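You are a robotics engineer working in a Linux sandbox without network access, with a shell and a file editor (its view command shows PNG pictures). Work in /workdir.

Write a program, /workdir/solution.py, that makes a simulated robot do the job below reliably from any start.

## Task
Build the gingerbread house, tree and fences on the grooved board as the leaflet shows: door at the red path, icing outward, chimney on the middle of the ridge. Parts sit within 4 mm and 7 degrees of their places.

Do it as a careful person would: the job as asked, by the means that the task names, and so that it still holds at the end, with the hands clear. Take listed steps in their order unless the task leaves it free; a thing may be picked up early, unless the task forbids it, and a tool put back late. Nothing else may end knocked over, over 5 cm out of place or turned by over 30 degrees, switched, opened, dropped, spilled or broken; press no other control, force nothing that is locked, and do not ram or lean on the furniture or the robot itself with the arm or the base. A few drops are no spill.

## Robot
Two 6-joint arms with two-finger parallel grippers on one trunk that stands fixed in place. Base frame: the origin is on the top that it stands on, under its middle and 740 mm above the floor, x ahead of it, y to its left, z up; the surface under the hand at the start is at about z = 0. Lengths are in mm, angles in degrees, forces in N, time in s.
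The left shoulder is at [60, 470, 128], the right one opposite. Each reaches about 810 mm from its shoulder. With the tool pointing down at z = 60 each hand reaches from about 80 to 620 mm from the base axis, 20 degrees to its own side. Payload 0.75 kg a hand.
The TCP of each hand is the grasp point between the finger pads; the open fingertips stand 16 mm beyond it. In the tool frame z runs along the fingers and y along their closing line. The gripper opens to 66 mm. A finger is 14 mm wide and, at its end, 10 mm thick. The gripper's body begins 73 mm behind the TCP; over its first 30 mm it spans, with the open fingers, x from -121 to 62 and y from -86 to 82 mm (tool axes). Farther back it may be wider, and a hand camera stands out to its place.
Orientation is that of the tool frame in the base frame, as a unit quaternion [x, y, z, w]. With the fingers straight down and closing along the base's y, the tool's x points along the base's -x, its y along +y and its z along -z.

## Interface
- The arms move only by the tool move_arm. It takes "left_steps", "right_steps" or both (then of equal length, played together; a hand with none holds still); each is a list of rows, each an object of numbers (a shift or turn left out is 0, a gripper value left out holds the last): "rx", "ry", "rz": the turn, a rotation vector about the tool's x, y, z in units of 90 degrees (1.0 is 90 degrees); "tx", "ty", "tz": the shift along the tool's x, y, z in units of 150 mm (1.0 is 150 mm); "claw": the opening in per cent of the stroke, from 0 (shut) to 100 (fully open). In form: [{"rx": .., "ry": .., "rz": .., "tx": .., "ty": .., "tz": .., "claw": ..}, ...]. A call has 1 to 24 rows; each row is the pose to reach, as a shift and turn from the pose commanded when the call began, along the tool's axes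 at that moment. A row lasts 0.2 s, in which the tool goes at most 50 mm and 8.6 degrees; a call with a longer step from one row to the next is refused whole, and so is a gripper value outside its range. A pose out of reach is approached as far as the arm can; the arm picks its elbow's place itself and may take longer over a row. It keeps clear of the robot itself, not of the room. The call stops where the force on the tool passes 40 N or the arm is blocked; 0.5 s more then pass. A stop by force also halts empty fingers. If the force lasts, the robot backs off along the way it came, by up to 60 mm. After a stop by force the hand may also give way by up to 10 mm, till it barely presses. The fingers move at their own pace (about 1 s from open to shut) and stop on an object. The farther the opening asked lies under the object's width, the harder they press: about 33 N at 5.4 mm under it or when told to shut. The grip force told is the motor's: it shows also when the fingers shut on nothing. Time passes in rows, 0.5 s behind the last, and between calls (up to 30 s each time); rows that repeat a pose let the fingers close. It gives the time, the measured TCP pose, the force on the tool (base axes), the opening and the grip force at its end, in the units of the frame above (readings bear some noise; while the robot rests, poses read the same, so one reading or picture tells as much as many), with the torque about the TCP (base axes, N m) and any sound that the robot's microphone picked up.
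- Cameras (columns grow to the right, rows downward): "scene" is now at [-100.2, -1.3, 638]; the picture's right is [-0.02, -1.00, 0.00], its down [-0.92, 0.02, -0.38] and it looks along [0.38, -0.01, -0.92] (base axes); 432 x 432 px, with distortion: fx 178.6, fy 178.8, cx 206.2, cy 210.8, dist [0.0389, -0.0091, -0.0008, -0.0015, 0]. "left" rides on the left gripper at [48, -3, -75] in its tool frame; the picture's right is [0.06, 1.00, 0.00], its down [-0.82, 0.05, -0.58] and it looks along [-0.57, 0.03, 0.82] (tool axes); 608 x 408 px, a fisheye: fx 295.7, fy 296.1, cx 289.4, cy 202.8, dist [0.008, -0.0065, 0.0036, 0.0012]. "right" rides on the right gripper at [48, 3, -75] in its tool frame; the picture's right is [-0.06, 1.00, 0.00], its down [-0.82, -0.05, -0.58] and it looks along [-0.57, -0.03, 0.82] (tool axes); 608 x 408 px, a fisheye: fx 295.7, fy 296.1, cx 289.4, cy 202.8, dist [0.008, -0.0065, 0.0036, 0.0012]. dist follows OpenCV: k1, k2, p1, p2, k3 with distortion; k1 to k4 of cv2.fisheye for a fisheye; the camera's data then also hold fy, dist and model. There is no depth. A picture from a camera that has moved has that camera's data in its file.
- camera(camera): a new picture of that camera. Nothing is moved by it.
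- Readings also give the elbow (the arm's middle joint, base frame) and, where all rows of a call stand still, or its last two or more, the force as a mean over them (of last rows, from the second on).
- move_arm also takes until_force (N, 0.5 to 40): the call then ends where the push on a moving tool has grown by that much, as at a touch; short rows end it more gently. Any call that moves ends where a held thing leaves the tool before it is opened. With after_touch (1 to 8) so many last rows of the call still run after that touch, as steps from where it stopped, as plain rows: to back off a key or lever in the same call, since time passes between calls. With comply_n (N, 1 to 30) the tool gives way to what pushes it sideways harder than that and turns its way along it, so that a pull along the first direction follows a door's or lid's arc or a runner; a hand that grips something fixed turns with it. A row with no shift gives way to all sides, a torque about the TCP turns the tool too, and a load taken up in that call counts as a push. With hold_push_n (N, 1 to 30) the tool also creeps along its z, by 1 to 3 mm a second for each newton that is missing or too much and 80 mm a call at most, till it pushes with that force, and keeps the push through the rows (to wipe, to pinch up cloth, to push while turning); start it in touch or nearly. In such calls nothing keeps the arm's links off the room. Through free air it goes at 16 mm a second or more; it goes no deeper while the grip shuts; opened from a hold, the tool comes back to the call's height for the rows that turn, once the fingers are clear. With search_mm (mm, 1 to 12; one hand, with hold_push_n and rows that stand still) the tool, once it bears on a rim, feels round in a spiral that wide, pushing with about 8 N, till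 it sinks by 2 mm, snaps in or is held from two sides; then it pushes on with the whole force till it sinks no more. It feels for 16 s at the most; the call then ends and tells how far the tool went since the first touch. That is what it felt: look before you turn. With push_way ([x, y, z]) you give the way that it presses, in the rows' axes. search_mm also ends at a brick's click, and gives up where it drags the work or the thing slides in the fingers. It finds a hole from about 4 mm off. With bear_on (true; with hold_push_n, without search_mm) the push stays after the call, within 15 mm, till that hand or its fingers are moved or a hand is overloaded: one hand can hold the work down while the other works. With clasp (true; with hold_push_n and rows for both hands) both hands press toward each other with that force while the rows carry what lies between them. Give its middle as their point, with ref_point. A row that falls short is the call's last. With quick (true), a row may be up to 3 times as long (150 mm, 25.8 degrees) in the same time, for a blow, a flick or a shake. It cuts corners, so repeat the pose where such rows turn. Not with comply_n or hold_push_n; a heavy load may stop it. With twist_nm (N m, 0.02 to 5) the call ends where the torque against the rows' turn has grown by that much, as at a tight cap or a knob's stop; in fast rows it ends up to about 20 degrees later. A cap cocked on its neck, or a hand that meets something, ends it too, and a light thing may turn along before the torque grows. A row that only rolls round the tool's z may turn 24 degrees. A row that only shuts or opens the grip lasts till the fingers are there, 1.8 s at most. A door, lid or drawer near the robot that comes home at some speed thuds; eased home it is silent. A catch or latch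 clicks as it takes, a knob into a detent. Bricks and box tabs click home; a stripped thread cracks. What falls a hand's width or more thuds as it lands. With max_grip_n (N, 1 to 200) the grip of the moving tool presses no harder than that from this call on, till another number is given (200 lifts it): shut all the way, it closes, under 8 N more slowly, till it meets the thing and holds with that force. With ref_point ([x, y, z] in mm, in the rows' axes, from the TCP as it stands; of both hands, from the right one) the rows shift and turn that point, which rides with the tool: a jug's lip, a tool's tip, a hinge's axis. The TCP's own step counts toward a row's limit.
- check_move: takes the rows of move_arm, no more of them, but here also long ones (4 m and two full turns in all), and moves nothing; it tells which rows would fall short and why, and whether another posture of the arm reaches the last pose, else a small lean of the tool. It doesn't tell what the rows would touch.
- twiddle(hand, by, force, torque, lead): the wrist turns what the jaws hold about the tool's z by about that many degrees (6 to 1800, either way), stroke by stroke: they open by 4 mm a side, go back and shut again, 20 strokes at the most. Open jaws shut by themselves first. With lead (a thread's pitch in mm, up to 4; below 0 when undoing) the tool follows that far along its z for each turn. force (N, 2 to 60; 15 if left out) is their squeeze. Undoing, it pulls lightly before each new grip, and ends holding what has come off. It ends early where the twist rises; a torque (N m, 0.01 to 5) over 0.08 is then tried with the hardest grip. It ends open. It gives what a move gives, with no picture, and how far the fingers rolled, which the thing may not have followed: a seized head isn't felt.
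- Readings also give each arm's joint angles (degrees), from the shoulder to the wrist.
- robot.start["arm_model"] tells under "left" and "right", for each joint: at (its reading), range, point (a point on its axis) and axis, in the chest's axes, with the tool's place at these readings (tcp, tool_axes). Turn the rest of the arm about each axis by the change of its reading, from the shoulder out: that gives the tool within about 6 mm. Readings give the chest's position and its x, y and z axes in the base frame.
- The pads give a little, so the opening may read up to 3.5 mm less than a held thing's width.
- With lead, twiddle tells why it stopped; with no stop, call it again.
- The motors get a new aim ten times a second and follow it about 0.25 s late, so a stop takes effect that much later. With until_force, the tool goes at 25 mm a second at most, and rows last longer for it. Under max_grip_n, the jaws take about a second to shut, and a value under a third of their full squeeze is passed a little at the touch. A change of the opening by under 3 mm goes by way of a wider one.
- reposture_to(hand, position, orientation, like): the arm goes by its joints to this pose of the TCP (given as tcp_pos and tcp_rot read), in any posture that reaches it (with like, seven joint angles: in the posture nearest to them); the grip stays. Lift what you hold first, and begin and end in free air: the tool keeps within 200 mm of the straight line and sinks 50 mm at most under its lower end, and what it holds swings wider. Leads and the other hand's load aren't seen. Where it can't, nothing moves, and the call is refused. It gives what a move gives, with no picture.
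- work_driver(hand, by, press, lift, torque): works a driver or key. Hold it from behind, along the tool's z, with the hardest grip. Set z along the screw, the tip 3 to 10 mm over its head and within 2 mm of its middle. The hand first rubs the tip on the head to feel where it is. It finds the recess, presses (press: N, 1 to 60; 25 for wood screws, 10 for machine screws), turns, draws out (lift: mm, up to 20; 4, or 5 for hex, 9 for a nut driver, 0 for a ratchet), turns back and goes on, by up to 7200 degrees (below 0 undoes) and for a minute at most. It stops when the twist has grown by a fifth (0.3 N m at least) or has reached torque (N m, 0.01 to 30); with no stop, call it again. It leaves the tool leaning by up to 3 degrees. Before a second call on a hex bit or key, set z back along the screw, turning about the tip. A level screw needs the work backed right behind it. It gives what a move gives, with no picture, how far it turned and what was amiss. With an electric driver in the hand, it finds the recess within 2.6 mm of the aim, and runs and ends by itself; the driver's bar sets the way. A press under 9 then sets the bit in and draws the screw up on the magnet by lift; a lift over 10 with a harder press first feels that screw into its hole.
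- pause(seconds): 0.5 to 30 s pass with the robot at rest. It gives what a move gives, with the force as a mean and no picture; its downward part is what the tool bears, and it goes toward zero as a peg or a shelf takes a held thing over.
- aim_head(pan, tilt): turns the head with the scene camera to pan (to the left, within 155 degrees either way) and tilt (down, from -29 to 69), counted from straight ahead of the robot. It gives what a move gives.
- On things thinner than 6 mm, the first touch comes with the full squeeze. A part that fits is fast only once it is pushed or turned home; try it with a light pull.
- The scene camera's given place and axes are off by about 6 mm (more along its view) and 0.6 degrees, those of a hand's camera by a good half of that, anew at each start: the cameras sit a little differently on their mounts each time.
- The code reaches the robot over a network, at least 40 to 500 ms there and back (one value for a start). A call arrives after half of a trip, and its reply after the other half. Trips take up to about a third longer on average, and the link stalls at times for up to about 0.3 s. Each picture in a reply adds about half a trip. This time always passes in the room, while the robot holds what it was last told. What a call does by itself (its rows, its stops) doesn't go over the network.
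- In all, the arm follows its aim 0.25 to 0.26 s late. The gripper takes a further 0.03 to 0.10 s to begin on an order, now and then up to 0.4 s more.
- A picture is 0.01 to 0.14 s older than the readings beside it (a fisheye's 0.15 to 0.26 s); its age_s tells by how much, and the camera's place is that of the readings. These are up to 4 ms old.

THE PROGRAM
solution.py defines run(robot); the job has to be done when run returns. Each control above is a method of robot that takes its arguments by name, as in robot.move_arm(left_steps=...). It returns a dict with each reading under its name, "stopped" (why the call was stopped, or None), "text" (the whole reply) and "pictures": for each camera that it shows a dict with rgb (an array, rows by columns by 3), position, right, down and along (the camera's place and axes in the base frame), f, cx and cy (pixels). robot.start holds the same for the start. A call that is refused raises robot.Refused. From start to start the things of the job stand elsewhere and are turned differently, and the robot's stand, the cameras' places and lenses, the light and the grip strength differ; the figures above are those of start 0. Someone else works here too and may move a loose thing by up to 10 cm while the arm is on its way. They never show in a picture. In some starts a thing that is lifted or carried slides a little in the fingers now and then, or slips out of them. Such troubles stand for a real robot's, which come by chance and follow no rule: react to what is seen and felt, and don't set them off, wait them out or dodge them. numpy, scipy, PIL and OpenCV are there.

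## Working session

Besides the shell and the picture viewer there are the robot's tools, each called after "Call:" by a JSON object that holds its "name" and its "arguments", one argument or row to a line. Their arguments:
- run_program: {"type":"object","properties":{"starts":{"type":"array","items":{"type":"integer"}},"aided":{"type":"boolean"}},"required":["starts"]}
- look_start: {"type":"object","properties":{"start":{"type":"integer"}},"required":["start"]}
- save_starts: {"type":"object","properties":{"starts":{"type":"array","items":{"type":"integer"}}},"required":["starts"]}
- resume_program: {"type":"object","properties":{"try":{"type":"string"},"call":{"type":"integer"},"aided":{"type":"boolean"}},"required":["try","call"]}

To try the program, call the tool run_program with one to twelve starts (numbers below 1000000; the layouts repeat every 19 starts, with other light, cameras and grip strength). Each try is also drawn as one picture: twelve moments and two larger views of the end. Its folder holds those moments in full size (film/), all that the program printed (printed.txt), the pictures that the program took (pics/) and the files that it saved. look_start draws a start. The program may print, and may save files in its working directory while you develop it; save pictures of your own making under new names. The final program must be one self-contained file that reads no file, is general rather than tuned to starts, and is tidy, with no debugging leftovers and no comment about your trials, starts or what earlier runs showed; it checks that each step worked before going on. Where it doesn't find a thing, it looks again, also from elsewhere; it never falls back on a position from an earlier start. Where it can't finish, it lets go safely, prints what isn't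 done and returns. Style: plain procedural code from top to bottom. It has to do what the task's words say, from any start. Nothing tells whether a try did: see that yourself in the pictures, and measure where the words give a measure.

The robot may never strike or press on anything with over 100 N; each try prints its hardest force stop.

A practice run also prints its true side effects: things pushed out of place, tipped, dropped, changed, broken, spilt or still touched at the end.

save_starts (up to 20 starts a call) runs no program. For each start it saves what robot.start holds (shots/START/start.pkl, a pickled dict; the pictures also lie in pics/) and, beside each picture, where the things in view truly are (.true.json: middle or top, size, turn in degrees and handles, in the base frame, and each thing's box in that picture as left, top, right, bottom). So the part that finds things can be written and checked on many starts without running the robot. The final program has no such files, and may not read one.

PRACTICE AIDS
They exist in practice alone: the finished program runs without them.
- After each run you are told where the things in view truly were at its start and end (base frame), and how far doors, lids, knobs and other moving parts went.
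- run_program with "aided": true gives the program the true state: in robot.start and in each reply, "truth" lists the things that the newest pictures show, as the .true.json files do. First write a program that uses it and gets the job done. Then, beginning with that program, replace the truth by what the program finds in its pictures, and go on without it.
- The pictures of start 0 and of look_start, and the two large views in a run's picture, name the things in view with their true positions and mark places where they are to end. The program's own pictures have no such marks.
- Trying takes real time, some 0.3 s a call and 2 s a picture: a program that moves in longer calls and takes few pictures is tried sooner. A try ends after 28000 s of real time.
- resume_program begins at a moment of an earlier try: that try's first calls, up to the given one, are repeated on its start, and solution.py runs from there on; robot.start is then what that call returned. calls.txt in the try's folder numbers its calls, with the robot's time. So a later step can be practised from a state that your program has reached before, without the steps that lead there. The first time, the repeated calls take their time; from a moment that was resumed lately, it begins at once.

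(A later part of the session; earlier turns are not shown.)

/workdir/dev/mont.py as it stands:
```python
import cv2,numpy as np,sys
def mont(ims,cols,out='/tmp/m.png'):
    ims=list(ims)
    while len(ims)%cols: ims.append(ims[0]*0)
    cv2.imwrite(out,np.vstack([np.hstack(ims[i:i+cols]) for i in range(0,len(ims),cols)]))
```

View /tmp/m.png

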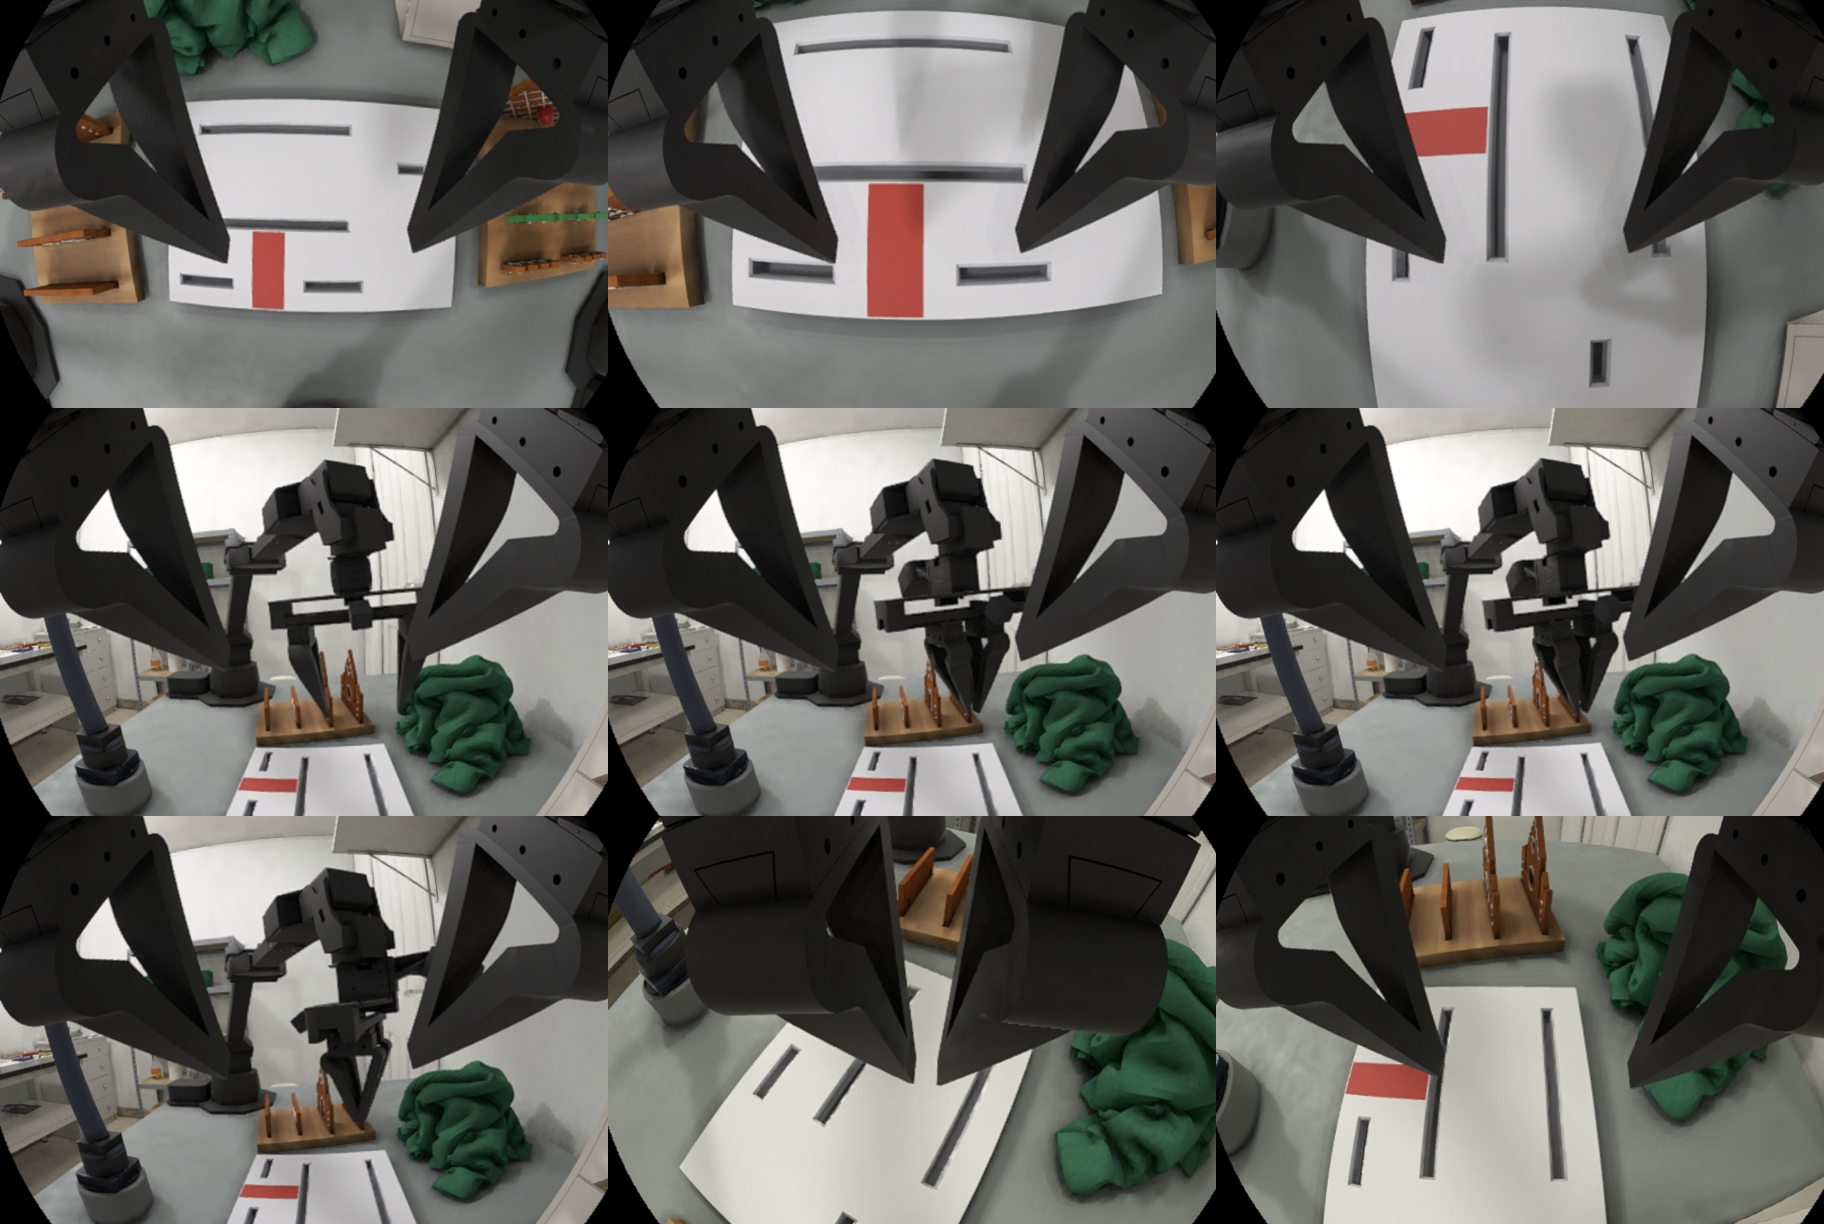

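```bash
cd /workdir; cat > dev/geo.py <<'EOF'
import numpy as np, cv2, pickle
from scipy.spatial.transform import Rotation as Rot
from scipy.optimize import least_squares
from scipy.ndimage import map_coordinates
def T_(R=np.eye(3),p=(0,0,0)):
    T=np.eye(4); T[:3,:3]=R; T[:3,3]=p; return T
def rz(a): return Rot.from_euler('z',a,degrees=True).as_matrix()
def ry(a): return Rot.from_euler('y',a,degrees=True).as_matrix()
def rx(a): return Rot.from_euler('x',a,degrees=True).as_matrix()
def inv(T): return T_(T[:3,:3].T,-T[:3,:3].T@T[:3,3])
def ap(T,P): return np.asarray(P,float)@T[:3,:3].T+T[:3,3]
def ex(v): return T_(Rot.from_rotvec(v[3:6],degrees=True).as_matrix(),v[:3])
def lg(T): return np.r_[T[:3,3],Rot.from_matrix(T[:3,:3]).as_rotvec(degrees=True)]
def camT(p):
    R=np.c_[p['right'],p['down'],p['along']]; u,_,v=np.linalg.svd(R); return T_(u@v,p['position'])
def proj(p,X):
    X=np.atleast_2d(X)
    r=np.hypot(X[:,0],X[:,1])+1e-12; th=np.arctan2(r,X[:,2]); k=p['dist']; t2=th*th
    d=th*(1+t2*(k[0]+t2*(k[1]+t2*(k[2]+t2*k[3]))))
    return np.c_[p['f']*d*X[:,0]/r+p['cx'],p['fy']*d*X[:,1]/r+p['cy']]
def rays(p,uv):
    uv=np.atleast_2d(uv).astype(float)
    x=(uv[:,0]-p['cx'])/p['f']; y=(uv[:,1]-p['cy'])/p['fy']; d=np.hypot(x,y)+1e-12; th=d.copy(); k=p['dist']
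    for _ in range(6):
        t2=th*th; th=d/(1+t2*(k[0]+t2*(k[1]+t2*(k[2]+t2*k[3]))))
    return np.c_[np.sin(th)*x/d,np.sin(th)*y/d,np.cos(th)]
def rectify(p,Tco,x0,x1,y0,y1,s,z=0,plane='xy'):
    xs=np.arange(x0,x1,1/s); ys=np.arange(y1,y0,-1/s)
    X,Y=np.meshgrid(xs,ys); Z=np.full(X.size,z)
    P=np.c_[X.ravel(),Y.ravel(),Z] if plane=='xy' else np.c_[X.ravel(),Z,Y.ravel()]
    uv=proj(p,ap(Tco,P)).astype('f4')
    return cv2.remap(np.ascontiguousarray(p['rgb'][:,:,::-1]),uv[:,0].reshape(X.shape),uv[:,1].reshape(X.shape),cv2.INTER_CUBIC)
def grid(im,x0,x1,y0,y1,s,st=10,col=(255,255,0)):
    im=im.copy(); ov=im.copy()
    for x in np.arange(np.ceil(x0/st)*st,x1,st):
        u=int(round((x-x0)*s)); cv2.line(ov,(u,0),(u,im.shape[0]),col,1); cv2.putText(im,'%d'%x,(u+1,12),0,0.38,(255,0,0),1); cv2.putText(ov,'%d'%x,(u+1,12),0,0.38,(255,0,0),1)
    for y in np.arange(np.ceil(y0/st)*st,y1,st):
        v=int(round((y1-y)*s)); cv2.line(ov,(0,v),(im.shape[1],v),col,1); cv2.putText(im,'%d'%y,(0,v-1),0,0.38,(255,0,0),1); cv2.putText(ov,'%d'%y,(0,v-1),0,0.38,(255,0,0),1)
    return cv2.addWeighted(im,.65,ov,.35,0)
def pnp(p,P,uv,T0):
    f=lambda v:(proj(p,ap(T0@ex(v),P))-uv).ravel()
    r=least_squares(f,np.zeros(6)); return T0@ex(r.x),r.fun
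EOF
cat > /tmp/a.py <<'EOF'
import sys; sys.path.insert(0,'/workdir/dev')
from geo import *
L=pickle.load(open('runs/004_start0/log.pkl','rb'))
Tb=T_(rz(-92),(268,-4,20))
out=[]
for i in (8,13):
    p=L[i][2]['pictures'][L[i][1]]
    T0=inv(camT(p))@Tb
    if i==8:
        uv=np.array([[170,301],[451,306]],float); uv=np.array([607,407])-uv
    # edge fit of the outline
    P=[];D=[]
    C=np.array([[-140,-100,0],[140,-100,0],[140,100,0],[-140,100,0.]])
    for a,b in zip(C,np.roll(C,-1,0)):
        for t in np.linspace(.02,.98,80): P.append(a+(b-a)*t); D.append((b-a)/np.linalg.norm(b-a))
    P=np.array(P);D=np.array(D); g=p['rgb'].astype(float).min(2)
    T=T0
    for it,rng in enumerate((30,20,8,3,2,2)):
        uv=proj(p,ap(T,P)); t=proj(p,ap(T,P+D*.1))-uv; t/=np.linalg.norm(t,axis=1)[:,None]; n=np.c_[-t[:,1],t[:,0]]
        s=np.arange(-rng,rng+.01,.25)
        pr=lambda o:map_coordinates(g,[uv[:,1,None]+n[:,1,None]*(s+o),uv[:,0,None]+n[:,0,None]*(s+o)],order=3,mode='nearest')
        a,b=pr(-.7),pr(.7); gr=(a-b)*(pr(3)>45)*(pr(-3)>130)
        k=gr.argmax(1); ok=gr.max(1)>12; tgt=uv+n*s[k][:,None]
        f=lambda v:((proj(p,ap(T@ex(v),P[ok]))-tgt[ok])*n[ok]).sum(1)
        r=least_squares(f,np.zeros(6),loss='cauchy',f_scale=max(.3,rng/6)); T=T@ex(r.x)
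    print(ok.sum(),np.median(abs(r.fun)),lg(inv(T0)@T).round(2))
    out.append(grid(rectify(p,T,-150,150,-110,110,4.5),-150,150,-110,110,4.5))
cv2.imwrite('/tmp/m.png',out[0]); cv2.imwrite('/tmp/m2.png',out[1])
EOF
python3 /tmp/a.py
```

```text
203 0.014663385667582629 [-4.19  2.45 -5.58  1.89 -0.18 -2.09]
213 0.00747501314010777 [-4.    0.22 -4.63  1.98  0.39 -1.32]
```

View /tmp/m.png

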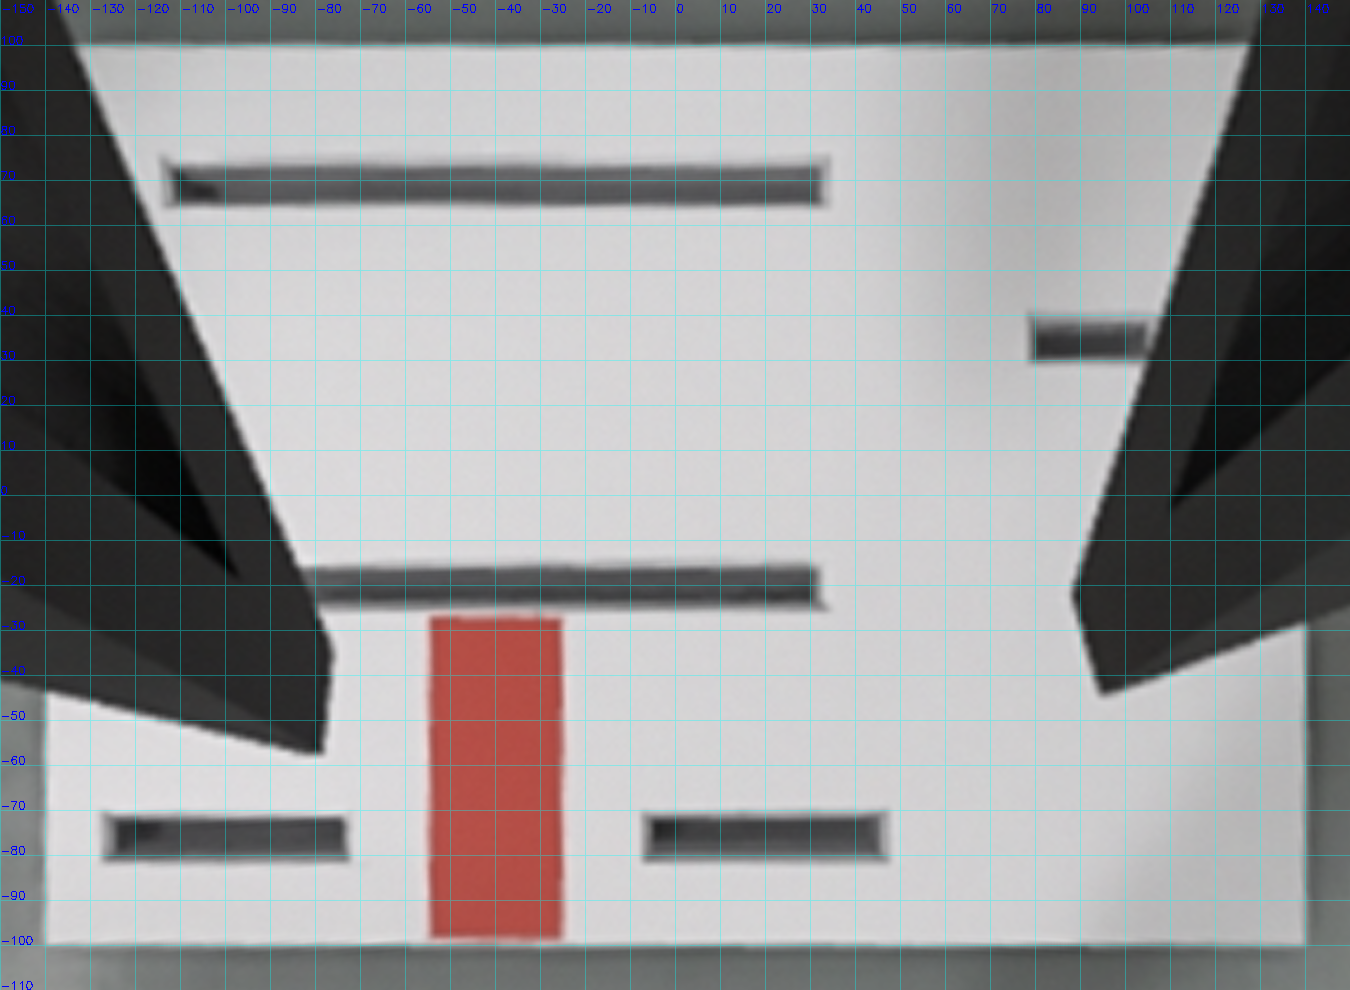

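```bash
cd /workdir; cat >> /tmp/a.py <<'EOF'
a=grid(rectify(p,T,-60,60,-105,-5,12),-60,60,-105,-5,12,st=5)
cv2.imwrite('/tmp/m.png',a)
EOF
python3 /tmp/a.py
```

```text
203 0.014663385667582629 [-4.19  2.45 -5.58  1.89 -0.18 -2.09]
213 0.00747501314010777 [-4.    0.22 -4.63  1.98  0.39 -1.32]
```

View /tmp/m.png

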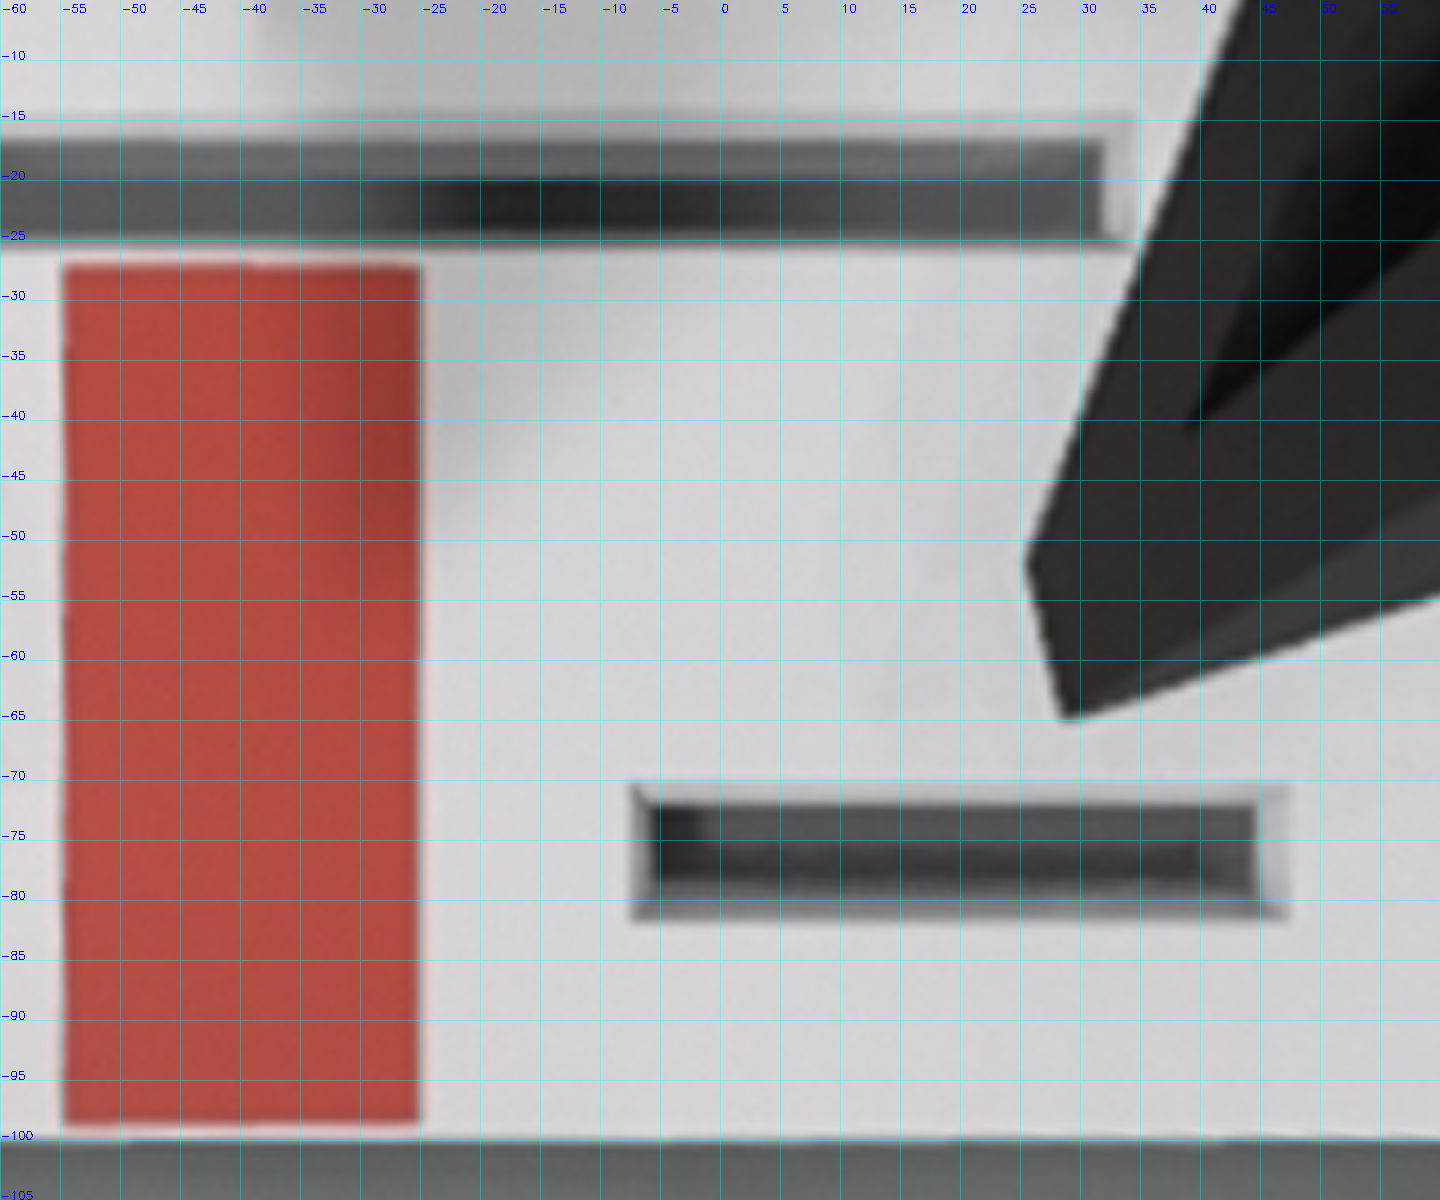

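```bash
cd /workdir
cat > dev/kin.py <<'EOF'
from geo import *
J6=[0,1,3,4,5,6]
def arm(start,h):
    m=start['arm_model'][h]; c=np.array(start['chest position']); A=np.array(start['chest axes']).T
    ax=np.array(m['axis'])[J6]@A.T; ax/=np.linalg.norm(ax,axis=1)[:,None]
    u,_,v=np.linalg.svd(A@np.array(m['tool_axes']).T)
    return dict(q0=np.array(m['at'])[J6],lim=np.array(m['range'])[J6],pt=np.array(m['point'])[J6]@A.T+c,ax=ax,T0=T_(u@v,A@m['tcp']+c))
def fk(a,q):
    T=np.eye(4); P=[];X=[]
    for p,x,d in zip(a['pt'],a['ax'],q-a['q0']):
        P.append(ap(T,p)); X.append(T[:3,:3]@x)
        R=cv2.Rodrigues(x*np.radians(d))[0]; T=T@T_(R,p-R@p)
    return T@a['T0'],np.array(P),np.array(X)
def jac(T,P,X):
    return np.r_[np.cross(X,T[:3,3]-P).T*np.pi/180,X.T]
def ik(a,Tg,q,n=20):
    q=np.array(q,float)
    W=np.array([1,1,1,4,4,4.])
    for _ in range(n):
        T,P,X=fk(a,q)
        e=np.r_[Tg[:3,3]-T[:3,3],np.degrees(cv2.Rodrigues(Tg[:3,:3]@T[:3,:3].T)[0].ravel())]*W
        if abs(e).max()<.01: break
        J=jac(T,P,X)*W[:,None]
        d=np.linalg.solve(J.T@J+.01*np.eye(6),J.T@e); q+=d*min(1,20/abs(d).max())
    return q,abs(e).max()
def grav(a,q):
    T,P,X=fk(a,q)
    ms=[(2,.8,(P[1]+P[2])/2),(3,.8,(P[2]+P[3])/2),(4,.4,(P[3]+P[4])/2),(5,.3,(P[4]+P[5])/2),(6,.7,ap(T,[-10,0,-100]))]
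    return np.array([sum(X[i]@np.cross(c-P[i],[0,0,-9.81*m])/1000 for k,m,c in ms if k>i) for i in range(6)])
def meas(r,h): return T_(Rot.from_quat(r[h+'_tcp_rot']).as_matrix(),r[h+'_tcp_pos'])
EOF
cat > /tmp/a.py <<'EOF'
import sys; sys.path.insert(0,'/workdir/dev')
from kin import *
np.set_printoptions(suppress=True,linewidth=200,precision=2)
L=pickle.load(open('runs/004_start0/log.pkl','rb'))
st=pickle.load(open('shots/0/start.pkl','rb'))
A={h:arm(st,h) for h in ('left','right')}
for l in L[:16]:
    h=l[1]; q=np.array(l[3][h+'_joint angles'])[J6]; Tm=meas(l[3],h)
    print(h,q,lg(inv(Tm)@fk(A[h],q)[0]),lg(inv(Tm)@camT(l[2]['pictures'][h])),grav(A[h],q))
EOF
python3 /tmp/a.py
```

```text
left [ 59.2  53.   16.1  28.  123.2  72.3] [ 0.26  0.17  0.08  0.04 -0.03  0.09] [ 48.11  -1.9  -75.43 -27.85 -26.48  83.9 ] [ 0.   11.25  4.22 -0.26 -0.11 -0.  ]
left [67.  34.8 54.5 12.  97.5 67.6] [ 0.08 -0.1   0.07  0.08 -0.05 -0.03] [ 47.93  -2.45 -74.9  -28.01 -26.55  83.55] [ 0.   10.25  4.64 -0.11 -0.07 -0.  ]
left [69.2 25.7 66.2  2.7 97.7 29.8] [ 0.12 -0.21  0.26 -0.04  0.    0.05] [ 48.29  -2.37 -74.94 -28.09 -26.51  83.58] [ 0.    9.31  4.62 -0.01 -0.08 -0.  ]
left [ 65.3  24.6  67.8  -6.2  97.4 -24.6] [-0.28 -0.13  0.27 -0.    0.01 -0.03] [ 48.48  -2.89 -74.58 -28.09 -26.48  83.51] [ 0.    9.19  4.62  0.06 -0.08 -0.  ]
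left [ 70.8  36.3  46.7   7.7  95.6 101.6] [-0.21  0.15  0.67 -0.07  0.02 -0.17] [ 47.54  -2.43 -75.   -27.99 -26.44  83.52] [ 0.   10.44  4.68 -0.05  0.01 -0.  ]
left [61.5 33.1 73.9 19.9 85.6 58. ] [ 0.55  0.17  0.5  -0.12  0.1   0.  ] [ 47.97  -2.25 -74.83 -28.06 -26.48  83.67] [ 0.    9.82  4.36 -0.22 -0.15 -0.  ]
left [ 59.5  64.1  14.1  20.9 113.   65.7] [ 0.25  0.14 -0.38  0.04 -0.07 -0.03] [ 48.21  -2.16 -75.32 -28.03 -26.56  83.56] [ 0.   12.02  4.47 -0.22 -0.12 -0.  ]
left [ 59.7  64.9  12.8  19.7 115.9  59.7] [-0.2   0.31  0.47  0.09 -0.12 -0.06] [ 48.11  -2.26 -74.02 -28.04 -26.6   83.51] [ 0.   12.01  4.43 -0.2  -0.14 -0.  ]
right [ 58.6  48.9  24.6  29.2 119.7  70.1] [ 0.27  0.02 -0.25 -0.11 -0.04 -0.02] [ 47.42   3.34 -74.6  -26.89 -28.49  90.27] [ 0.   11.09  4.33 -0.29 -0.12 -0.  ]
right [66.4 34.3 55.3 13.8 97.2 67.5] [-0.49  0.1   0.16 -0.09 -0.01  0.07] [ 47.62   3.44 -74.86 -26.9  -28.5   90.2 ] [ 0.   10.2   4.64 -0.14 -0.07 -0.  ]
right [68.5 25.3 66.6  4.8 97.7 29.2] [ 0.15  0.1   0.08 -0.01  0.13  0.04] [ 47.22   3.19 -74.75 -26.75 -28.48  90.24] [ 0.    9.27  4.63 -0.04 -0.08 -0.  ]
right [ 64.7  23.9  68.6  -4.2  97.1 -25.3] [-0.16 -0.11  0.35  0.03  0.04  0.03] [ 47.33   2.73 -74.57 -26.81 -28.5   90.18] [ 0.    9.11  4.63  0.03 -0.08  0.  ]
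right [ 70.2  35.   48.7   9.6  94.7 101. ] [-0.59 -0.    0.2   0.11  0.04  0.02] [ 47.72   3.54 -74.59 -26.81 -28.59  90.14] [ 0.   10.32  4.69 -0.07  0.01 -0.  ]
right [64.4 44.6 52.4 22.1 93.9 64. ] [-0.14 -0.03  0.4   0.07  0.07  0.01] [ 47.52   4.08 -74.62 -26.96 -28.35  90.2 ] [ 0.   11.    4.55 -0.26 -0.13 -0.  ]
right [51.8 37.9 66.6 19.8 92.  50. ] [ 0.41  0.26 -0.45  0.01 -0.07 -0.05] [ 47.64   3.53 -74.65 -26.85 -28.69  90.19] [ 0.   10.27  4.37 -0.23 -0.2  -0.  ]
right [ 69.   53.4  35.6  -9.5 114.4 -23. ] [-0.23  0.3   0.08 -0.06  0.11 -0.11] [ 47.3    2.37 -74.72 -26.85 -28.42  90.21] [ 0.   11.48  4.43  0.11 -0.27 -0.  ]
```

```bash
cd /workdir; cat > dev/base1.py <<'EOF'
DOWN = np.array([[-1.,0,0],[0,1,0],[0,0,-1]])
np.set_printoptions(suppress=True,linewidth=200,precision=2)
S = {}
def init(robot):
    S['robot']=robot; S['last']=robot.start; S['log']=[]; S['moves']=[]
    S['arm']={h:arm(robot.start,h) for h in ('left','right')}
    S['q']={h:S['arm'][h]['q0'].copy() for h in ('left','right')}
    S['cmd']={h:meas(robot.start,h) for h in ('left','right')}
def solve(h,T):
    a=S['arm'][h]; sg=1 if h=='left' else -1
    j1=sg*-np.degrees(np.arctan2(T[1,3]-470*sg,T[0,3]-60))
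    best=None
    for j7 in (0,120,-120):
        q,e=ik(a,T,[j1,20,70,0,80,j7],40)
        q[5]=(q[5]+180)%360-180
        if e<.1 and q[2]>17 and (q>a['lim'][:,0]+4).all() and (q<a['lim'][:,1]-4).all(): return q
    return None
def goto(h,p,R,claw=None,step=35,ang=7,hold=2,**kw):
    T=T_(R,p); a=S['arm'][h]; q1=solve(h,T)
    if q1 is None: print('UNREACH',h,p); return None
    q0=S['q'][h]; T0=S['cmd'][h]
    n=max(1,int(np.ceil(max(np.linalg.norm(T[:3,3]-T0[:3,3])/step,abs(q1-q0).max()/5,np.linalg.norm(lg(inv(T0)@T)[3:])/ang))))
    while True:
        Ts=[T_(fk(a,q0+(q1-q0)*i/n)[0][:3,:3],T0[:3,3]+(T[:3,3]-T0[:3,3])*i/n) for i in range(1,n+1)]
        if max(np.linalg.norm(lg(inv(x)@y)[3:]) for x,y in zip([T0]+Ts,Ts))<8: break
        n+=1
    Ts+=[Ts[-1]]*hold
    while Ts:
        ch,Ts=Ts[:24],Ts[24:]
        rows=[dict(zip(('tx','ty','tz','rx','ry','rz'),map(float,lg(inv(S['cmd'][h])@t)/[150,150,150,90,90,90]))) for t in ch]
        if claw is not None:
            for r in rows: r['claw']=claw
        r=S['robot'].move_arm(**{h+'_steps':rows},**kw); S['last']=r
        S['cmd'][h]=ch[-1]
        if r['stopped']:
            print('STOP',r['stopped']); S['cmd'][h]=meas(r,h); S['q'][h]=np.array(r[h+'_joint angles'])[J6]; return r
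    S['q'][h]=q1
    S['moves'].append((h,q0,q1,{k:v for k,v in r.items() if k!='truth'}))
    return r
def fine(h,p,R,n=2,**kw):
    p=np.array(p,float); r=goto(h,p,R,**kw); c=p.copy()
    for i in range(n):
        c+=.7*(p-np.array(r[h+'_tcp_pos'])); r=goto(h,c,R,**kw)
    return r
def grip(h,claw,**kw):
    r=S['robot'].move_arm(**{h+'_steps':[{'claw':claw}]*3},**kw); S['last']=r
    print('grip',h,r[h+'_gripper_width'],r[h+'_grip_force'],r['stopped']); return r
def snap(cam,tag):
    r=S['robot'].camera(camera=cam)
    S['log'].append((tag,cam,r,S['last']))
    return r
def dump():
    pickle.dump(S['log'],open('log.pkl','wb')); pickle.dump(S['moves'],open('moves.pkl','wb'))
CAMP={'left':np.array([48,-3,-75.]),'right':np.array([48,3,-75.])}
def camgoto(h,target,dist,pitch,yaw=0,off=35,**kw):
    R=rz(yaw)@ry(-pitch)@DOWN
    al=R@np.array([-np.sin(np.radians(off)),0,np.cos(np.radians(off))])
    c=np.array(target,float)-al*dist
    return goto(h,c-R@CAMP[h],R,**kw)
EOF
cat > dev/mk.sh <<'EOF'
(cat dev/geo.py; tail -n +2 dev/kin.py; cat dev/base1.py; cat $1) > solution.py
EOF
cat > /tmp/r.py <<'EOF'
def show(h,o,p,ztop,yaw,tag,hz):
    sg=1 if h=='left' else -1
    R=rz(yaw)@DOWN
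    goto(h,[p[0],p[1],260],R,claw=40)
    fine(h,[p[0],p[1],ztop+40],R); snap(h,'pre_'+tag)
    fine(h,[p[0],p[1],ztop-4],R,step=15)
    grip(h,0); snap(h,'gr_'+tag)
    goto(h,[p[0],p[1],ztop+40],R,step=12)
    goto(h,[p[0],p[1],290],R)
    for yw in (0,-30*sg,-180*sg):
        goto(h,[280,70*sg,200+hz],rz(yw)@DOWN)
        r=camgoto(o,[280,70*sg,200],205,55,90*sg,off=25)
        snap(o,tag)
        if yw==0: snap(h,'own_'+tag)
    print(tag,r[h+'_gripper_width'])
    goto(h,[250,520*sg,250],DOWN); goto(h,[300,560*sg,hz*2+5],DOWN); grip(h,60); goto(h,[250,520*sg,260],DOWN)
def run(robot):
    init(robot)
    goto('right',[250,-250,280],DOWN)
    show('left','right',[286,284],140,-82,'door',65)
    show('left','right',[342,292],140,-82,'window',65)
    show('left','right',[231,276],62,-82,'wall',25)
    goto('right',[250,-250,280],DOWN); goto('left',[250,300,280],DOWN)
    show('right','left',[308,-256],99,90,'roof',42)
    show('right','left',[247,-334],90,90,'up',38)
    show('right','left',[248,-234],74,90,'low',30)
    show('right','left',[198,-234],55,90,'fence',20)
    dump()
EOF
sh dev/mk.sh /tmp/r.py
```

```text
(no output)
```

Call:
{"name": "run_program", "arguments": {
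  "starts": [0],
  "aided": true
}}

```text
start 0: the program ran to its end; ended at 403 s after 205 calls; force stops 3, the hardest at 64 N; side effects: house front on the floor; house back on the floor; picture: runs/005_start0/film.png
truly, at the start (base frame, mm): grooved white board middle [268.0, -4.0, 10.0], turned -92.0 degrees; gingerbread gable with the door middle [286.0, 284.0, 76.0], turned -82.0 degrees; gingerbread gable with the window middle [342.0, 292.0, 76.0], turned -82.0 degrees; gingerbread side wall middle [175.0, 268.0, 34.0], turned -82.0 degrees; gingerbread roof panel middle [299.0, -256.0, 53.0], turned -90.0 degrees; gingerbread fence middle [198.0, -234.0, 31.0], turned -90.0 degrees; gingerbread side wall middle [231.0, 276.0, 34.0], turned -82.0 degrees; gingerbread roof panel middle [361.0, -257.0, 53.0], turned -90.0 degrees; gingerbread fence middle [197.0, -333.0, 31.0], turned -90.0 degrees; lower half of the tree middle [248.0, -234.0, 41.0], turned -90.0 degrees; upper half of the tree middle [247.0, -334.0, 53.0], turned -90.0 degrees; gingerbread chimney middle [356.0, -421.0, 12.0], turned -152.0 degrees; wall rack middle [258.0, 280.0, 9.0], turned -82.0 degrees; green staff t-shirt middle [507.0, 143.0, 44.0]; roof rack middle [282.0, -284.0, 9.0], turned -90.0 degrees; gingerbread house leaflet middle [548.0, -319.0, 133.0], turned -91.0 degrees
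truly, at the end (base frame, mm): grooved white board middle [268.0, -4.0, 10.0], turned -92.0 degrees; gingerbread side wall middle [176.0, 272.0, 34.0], turned -83.0 degrees; gingerbread roof panel middle [316.0, -452.0, 13.0], turned -172.0 degrees; gingerbread fence middle [297.0, -585.0, 8.0], turned 139.0 degrees; gingerbread side wall middle [300.0, 560.0, 28.0], turned -2.0 degrees; gingerbread roof panel middle [360.0, -261.0, 53.0], turned -91.0 degrees; gingerbread fence middle [196.0, -336.0, 31.0], turned -91.0 degrees; lower half of the tree middle [320.0, -517.0, 15.0], turned 157.0 degrees; upper half of the tree middle [240.0, -552.0, 4.0], turned -128.0 degrees; gingerbread chimney middle [356.0, -421.0, 12.0], turned -152.0 degrees; green staff t-shirt middle [507.0, 143.0, 44.0]; wall rack middle [260.0, 283.0, 9.0], turned -83.0 degrees; roof rack middle [280.0, -287.0, 9.0], turned -91.0 degrees; gingerbread house leaflet middle [548.0, -319.0, 133.0], turned -91.0 degrees
grip left 6.5 33.0 None
door 6.4
grip left 40.0 0.0 None
grip left 6.2 33.0 None
window 6.0
grip left 40.0 0.1 None
grip left 5.6 33.4 None
wall 5.8
grip left 40.0 0.1 None
grip right 6.0 32.9 None
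roof 6.0
grip right 40.1 0.1 None
grip right 6.3 32.9 None
up 6.3
STOP stopped in row 7 (right hand): the force on the tool passed its limit at 54 N (the readings are from after the stop); the commanded pose is now the measured one
grip right 39.5 0.1 None
grip right 6.3 33.1 None
low 6.3
STOP stopped in row 10 (right hand): the force on the tool passed its limit at 40 N (the readings are from after the stop); the commanded pose is now the measured one
grip right 38.9 0.0 None
grip right 6.6 32.8 None
fence 6.6
STOP stopped in row 9 (right hand): the force on the tool passed its limit at 64 N (the readings are from after the stop); the commanded pose is now the measured one
grip right 39.5 0.1 None
```

```bash
cd /workdir; head -30 runs/005_start0/calls.txt | tr '\n' ';'; python3 -c "
import pickle,sys,cv2,numpy as np
sys.path.insert(0,'dev')
from mont import mont
L=pickle.load(open('runs/005_start0/log.pkl','rb'))
print([(i,l[0]) for i,l in enumerate(L)])
ims=[l[2]['pictures'][l[1]]['rgb'][::-1,::-1,::-1] for l in L]
mont([ims[i][:,104:504] for i in (2,5,8,11,14,17,20,23,26,29,32,35,38,41,3,15)],4)
"
```

```text
1 2.8 s move_arm;2 6.3 s move_arm;3 8.2 s move_arm;4 9.5 s move_arm;5 10.8 s move_arm;6 10.9 s camera;7 12.7 s move_arm;8 14.0 s move_arm;9 15.3 s move_arm;10 17.0 s move_arm;11 17.1 s camera;12 19.1 s move_arm;13 21.2 s move_arm;14 26.4 s move_arm;15 31.9 s move_arm;16 33.2 s move_arm;17 33.4 s camera;18 33.6 s camera;19 36.0 s move_arm;20 37.3 s move_arm;21 37.4 s camera;22 43.0 s move_arm;23 45.5 s move_arm;24 46.8 s move_arm;25 46.9 s camera;26 52.5 s move_arm;27 54.0 s move_arm;28 56.3 s move_arm;29 57.9 s move_arm;30 60.2 s move_arm;[(0, 'pre_door'), (1, 'gr_door'), (2, 'door'), (3, 'own_door'), (4, 'door'), (5, 'door'), (6, 'pre_window'), (7, 'gr_window'),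 (8, 'window'), (9, 'own_window'), (10, 'window'), (11, 'window'), (12, 'pre_wall'), (13, 'gr_wall'), (14, 'wall'), (15, 'own_wall'), (16, 'wall'), (17, 'wall'), (18, 'pre_roof'), (19, 'gr_roof'), (20, 'roof'), (21, 'own_roof'), (22, 'roof'), (23, 'roof'), (24, 'pre_up'), (25, 'gr_up'), (26, 'up'), (27, 'own_up'), (28, 'up'), (29, 'up'), (30, 'pre_low'), (31, 'gr_low'), (32, 'low'), (33, 'own_low'), (34, 'low'), (35, 'low'), (36, 'pre_fence'), (37, 'gr_fence'), (38, 'fence'), (39, 'own_fence'), (40, 'fence'), (41, 'fence')]
```

View /tmp/m.png

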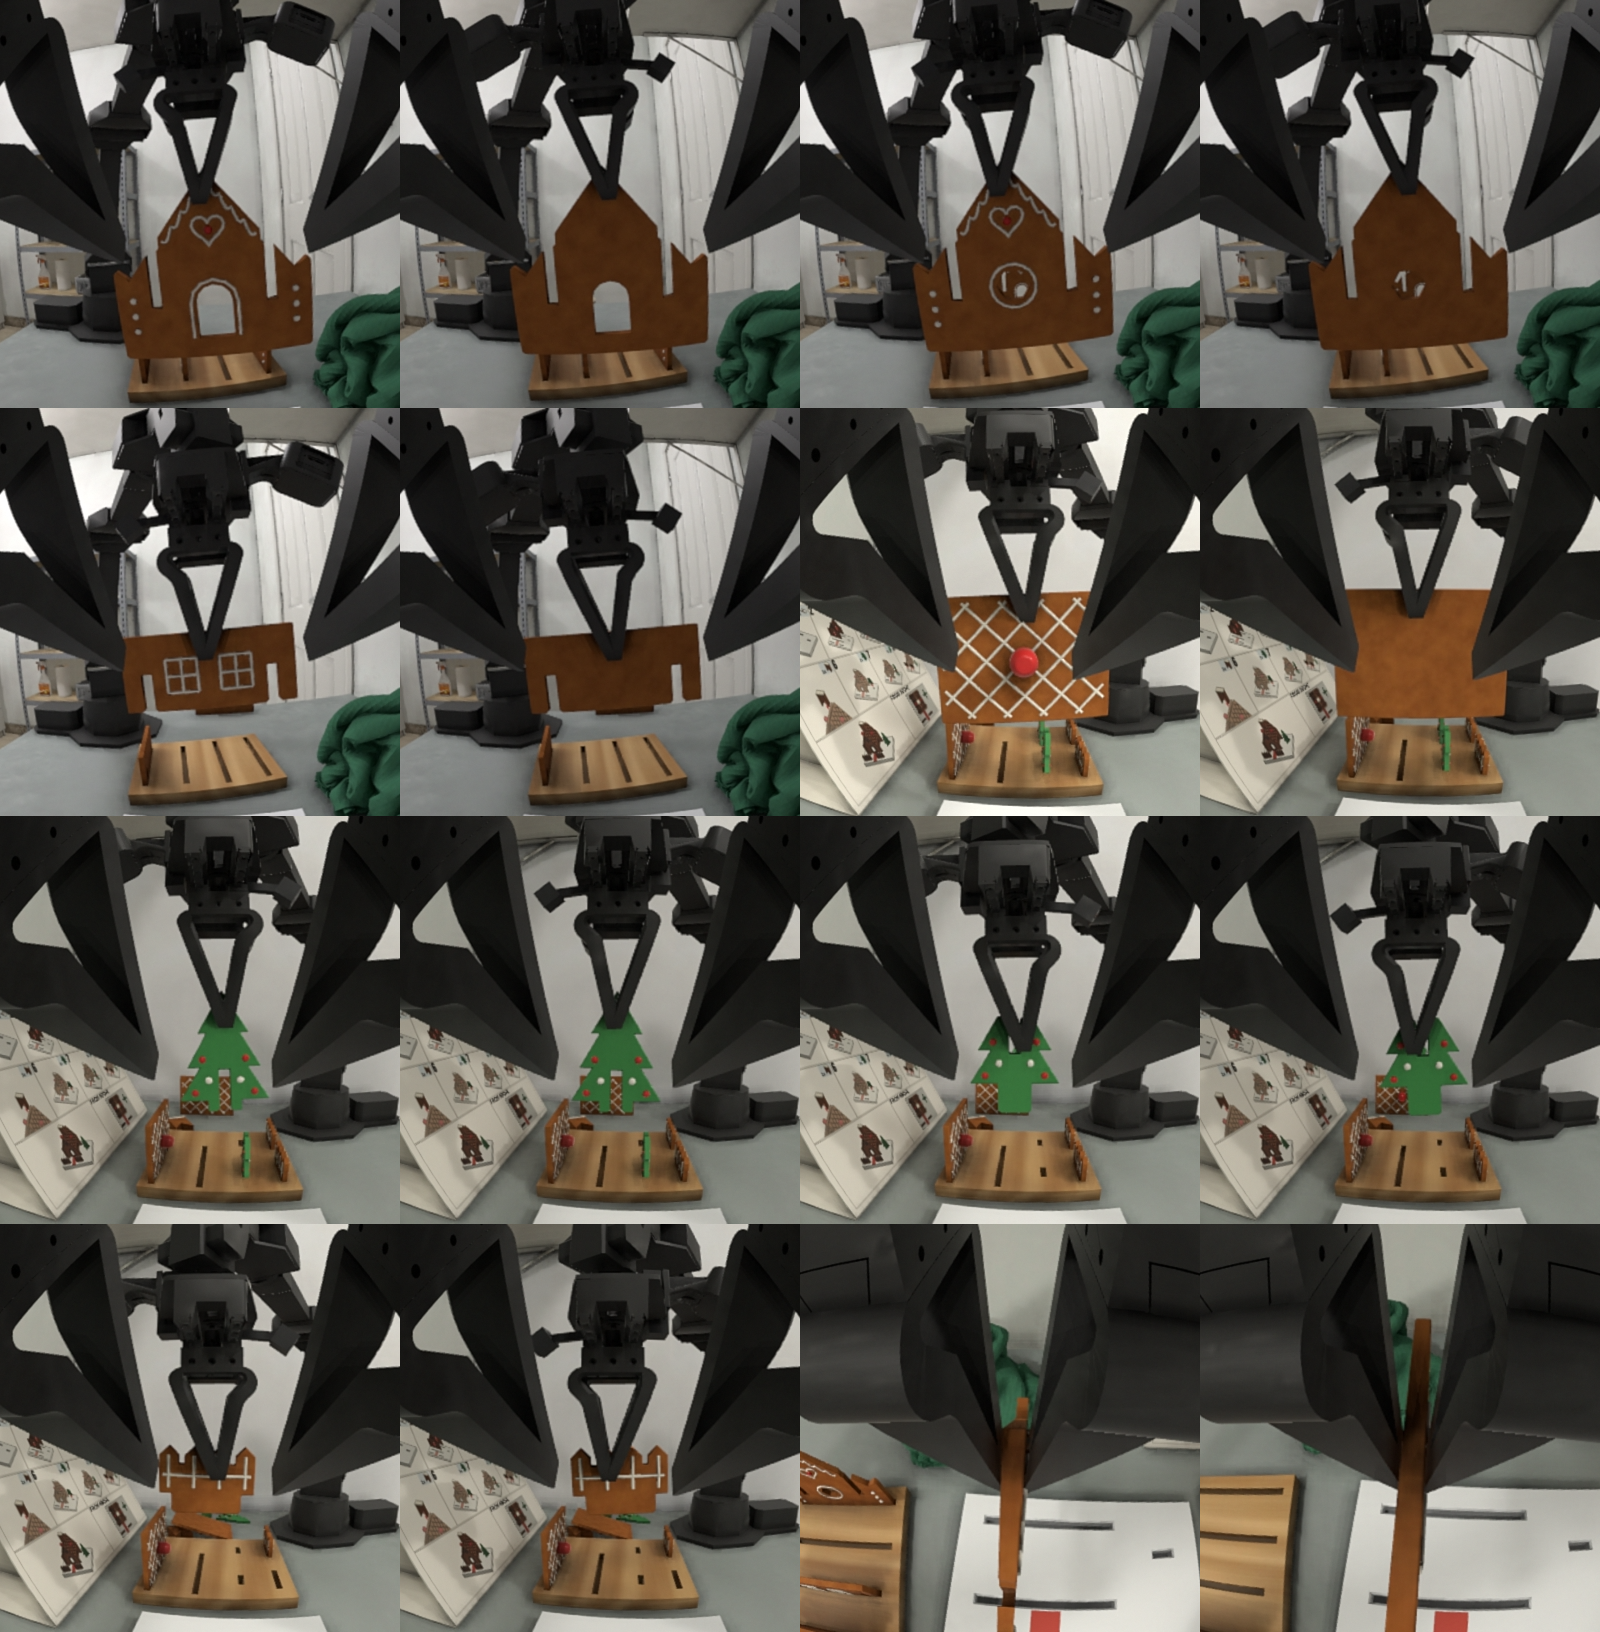

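```bash
cd /workdir
cat > /tmp/a.py <<'EOF'
import sys; sys.path.insert(0,'/workdir/dev')
from kin import *
from mont import mont
L=pickle.load(open('runs/005_start0/log.pkl','rb'))
def rect(i,w,top,bot,s):
    l=L[i]; o=l[1]; h='left' if o=='right' else 'right'; p=l[2]['pictures'][o]
    T=inv(camT(p))@meas(l[3],h)@T_(rx(180))
    im=rectify(p,T,-w,w,bot,top,s,plane='xz')
    im=(255*(im/255.)**.7).astype('u1')
    return grid(im,-w,w,bot,top,s)
mont([rect(2,90,20,-160,5),rect(11,90,20,-160,5)],2)
mont([rect(i,75,25,-85,6) for i in (14,26,32,38)],2,'/tmp/m2.png')
EOF
python3 /tmp/a.py
```

```text
(no output)
```

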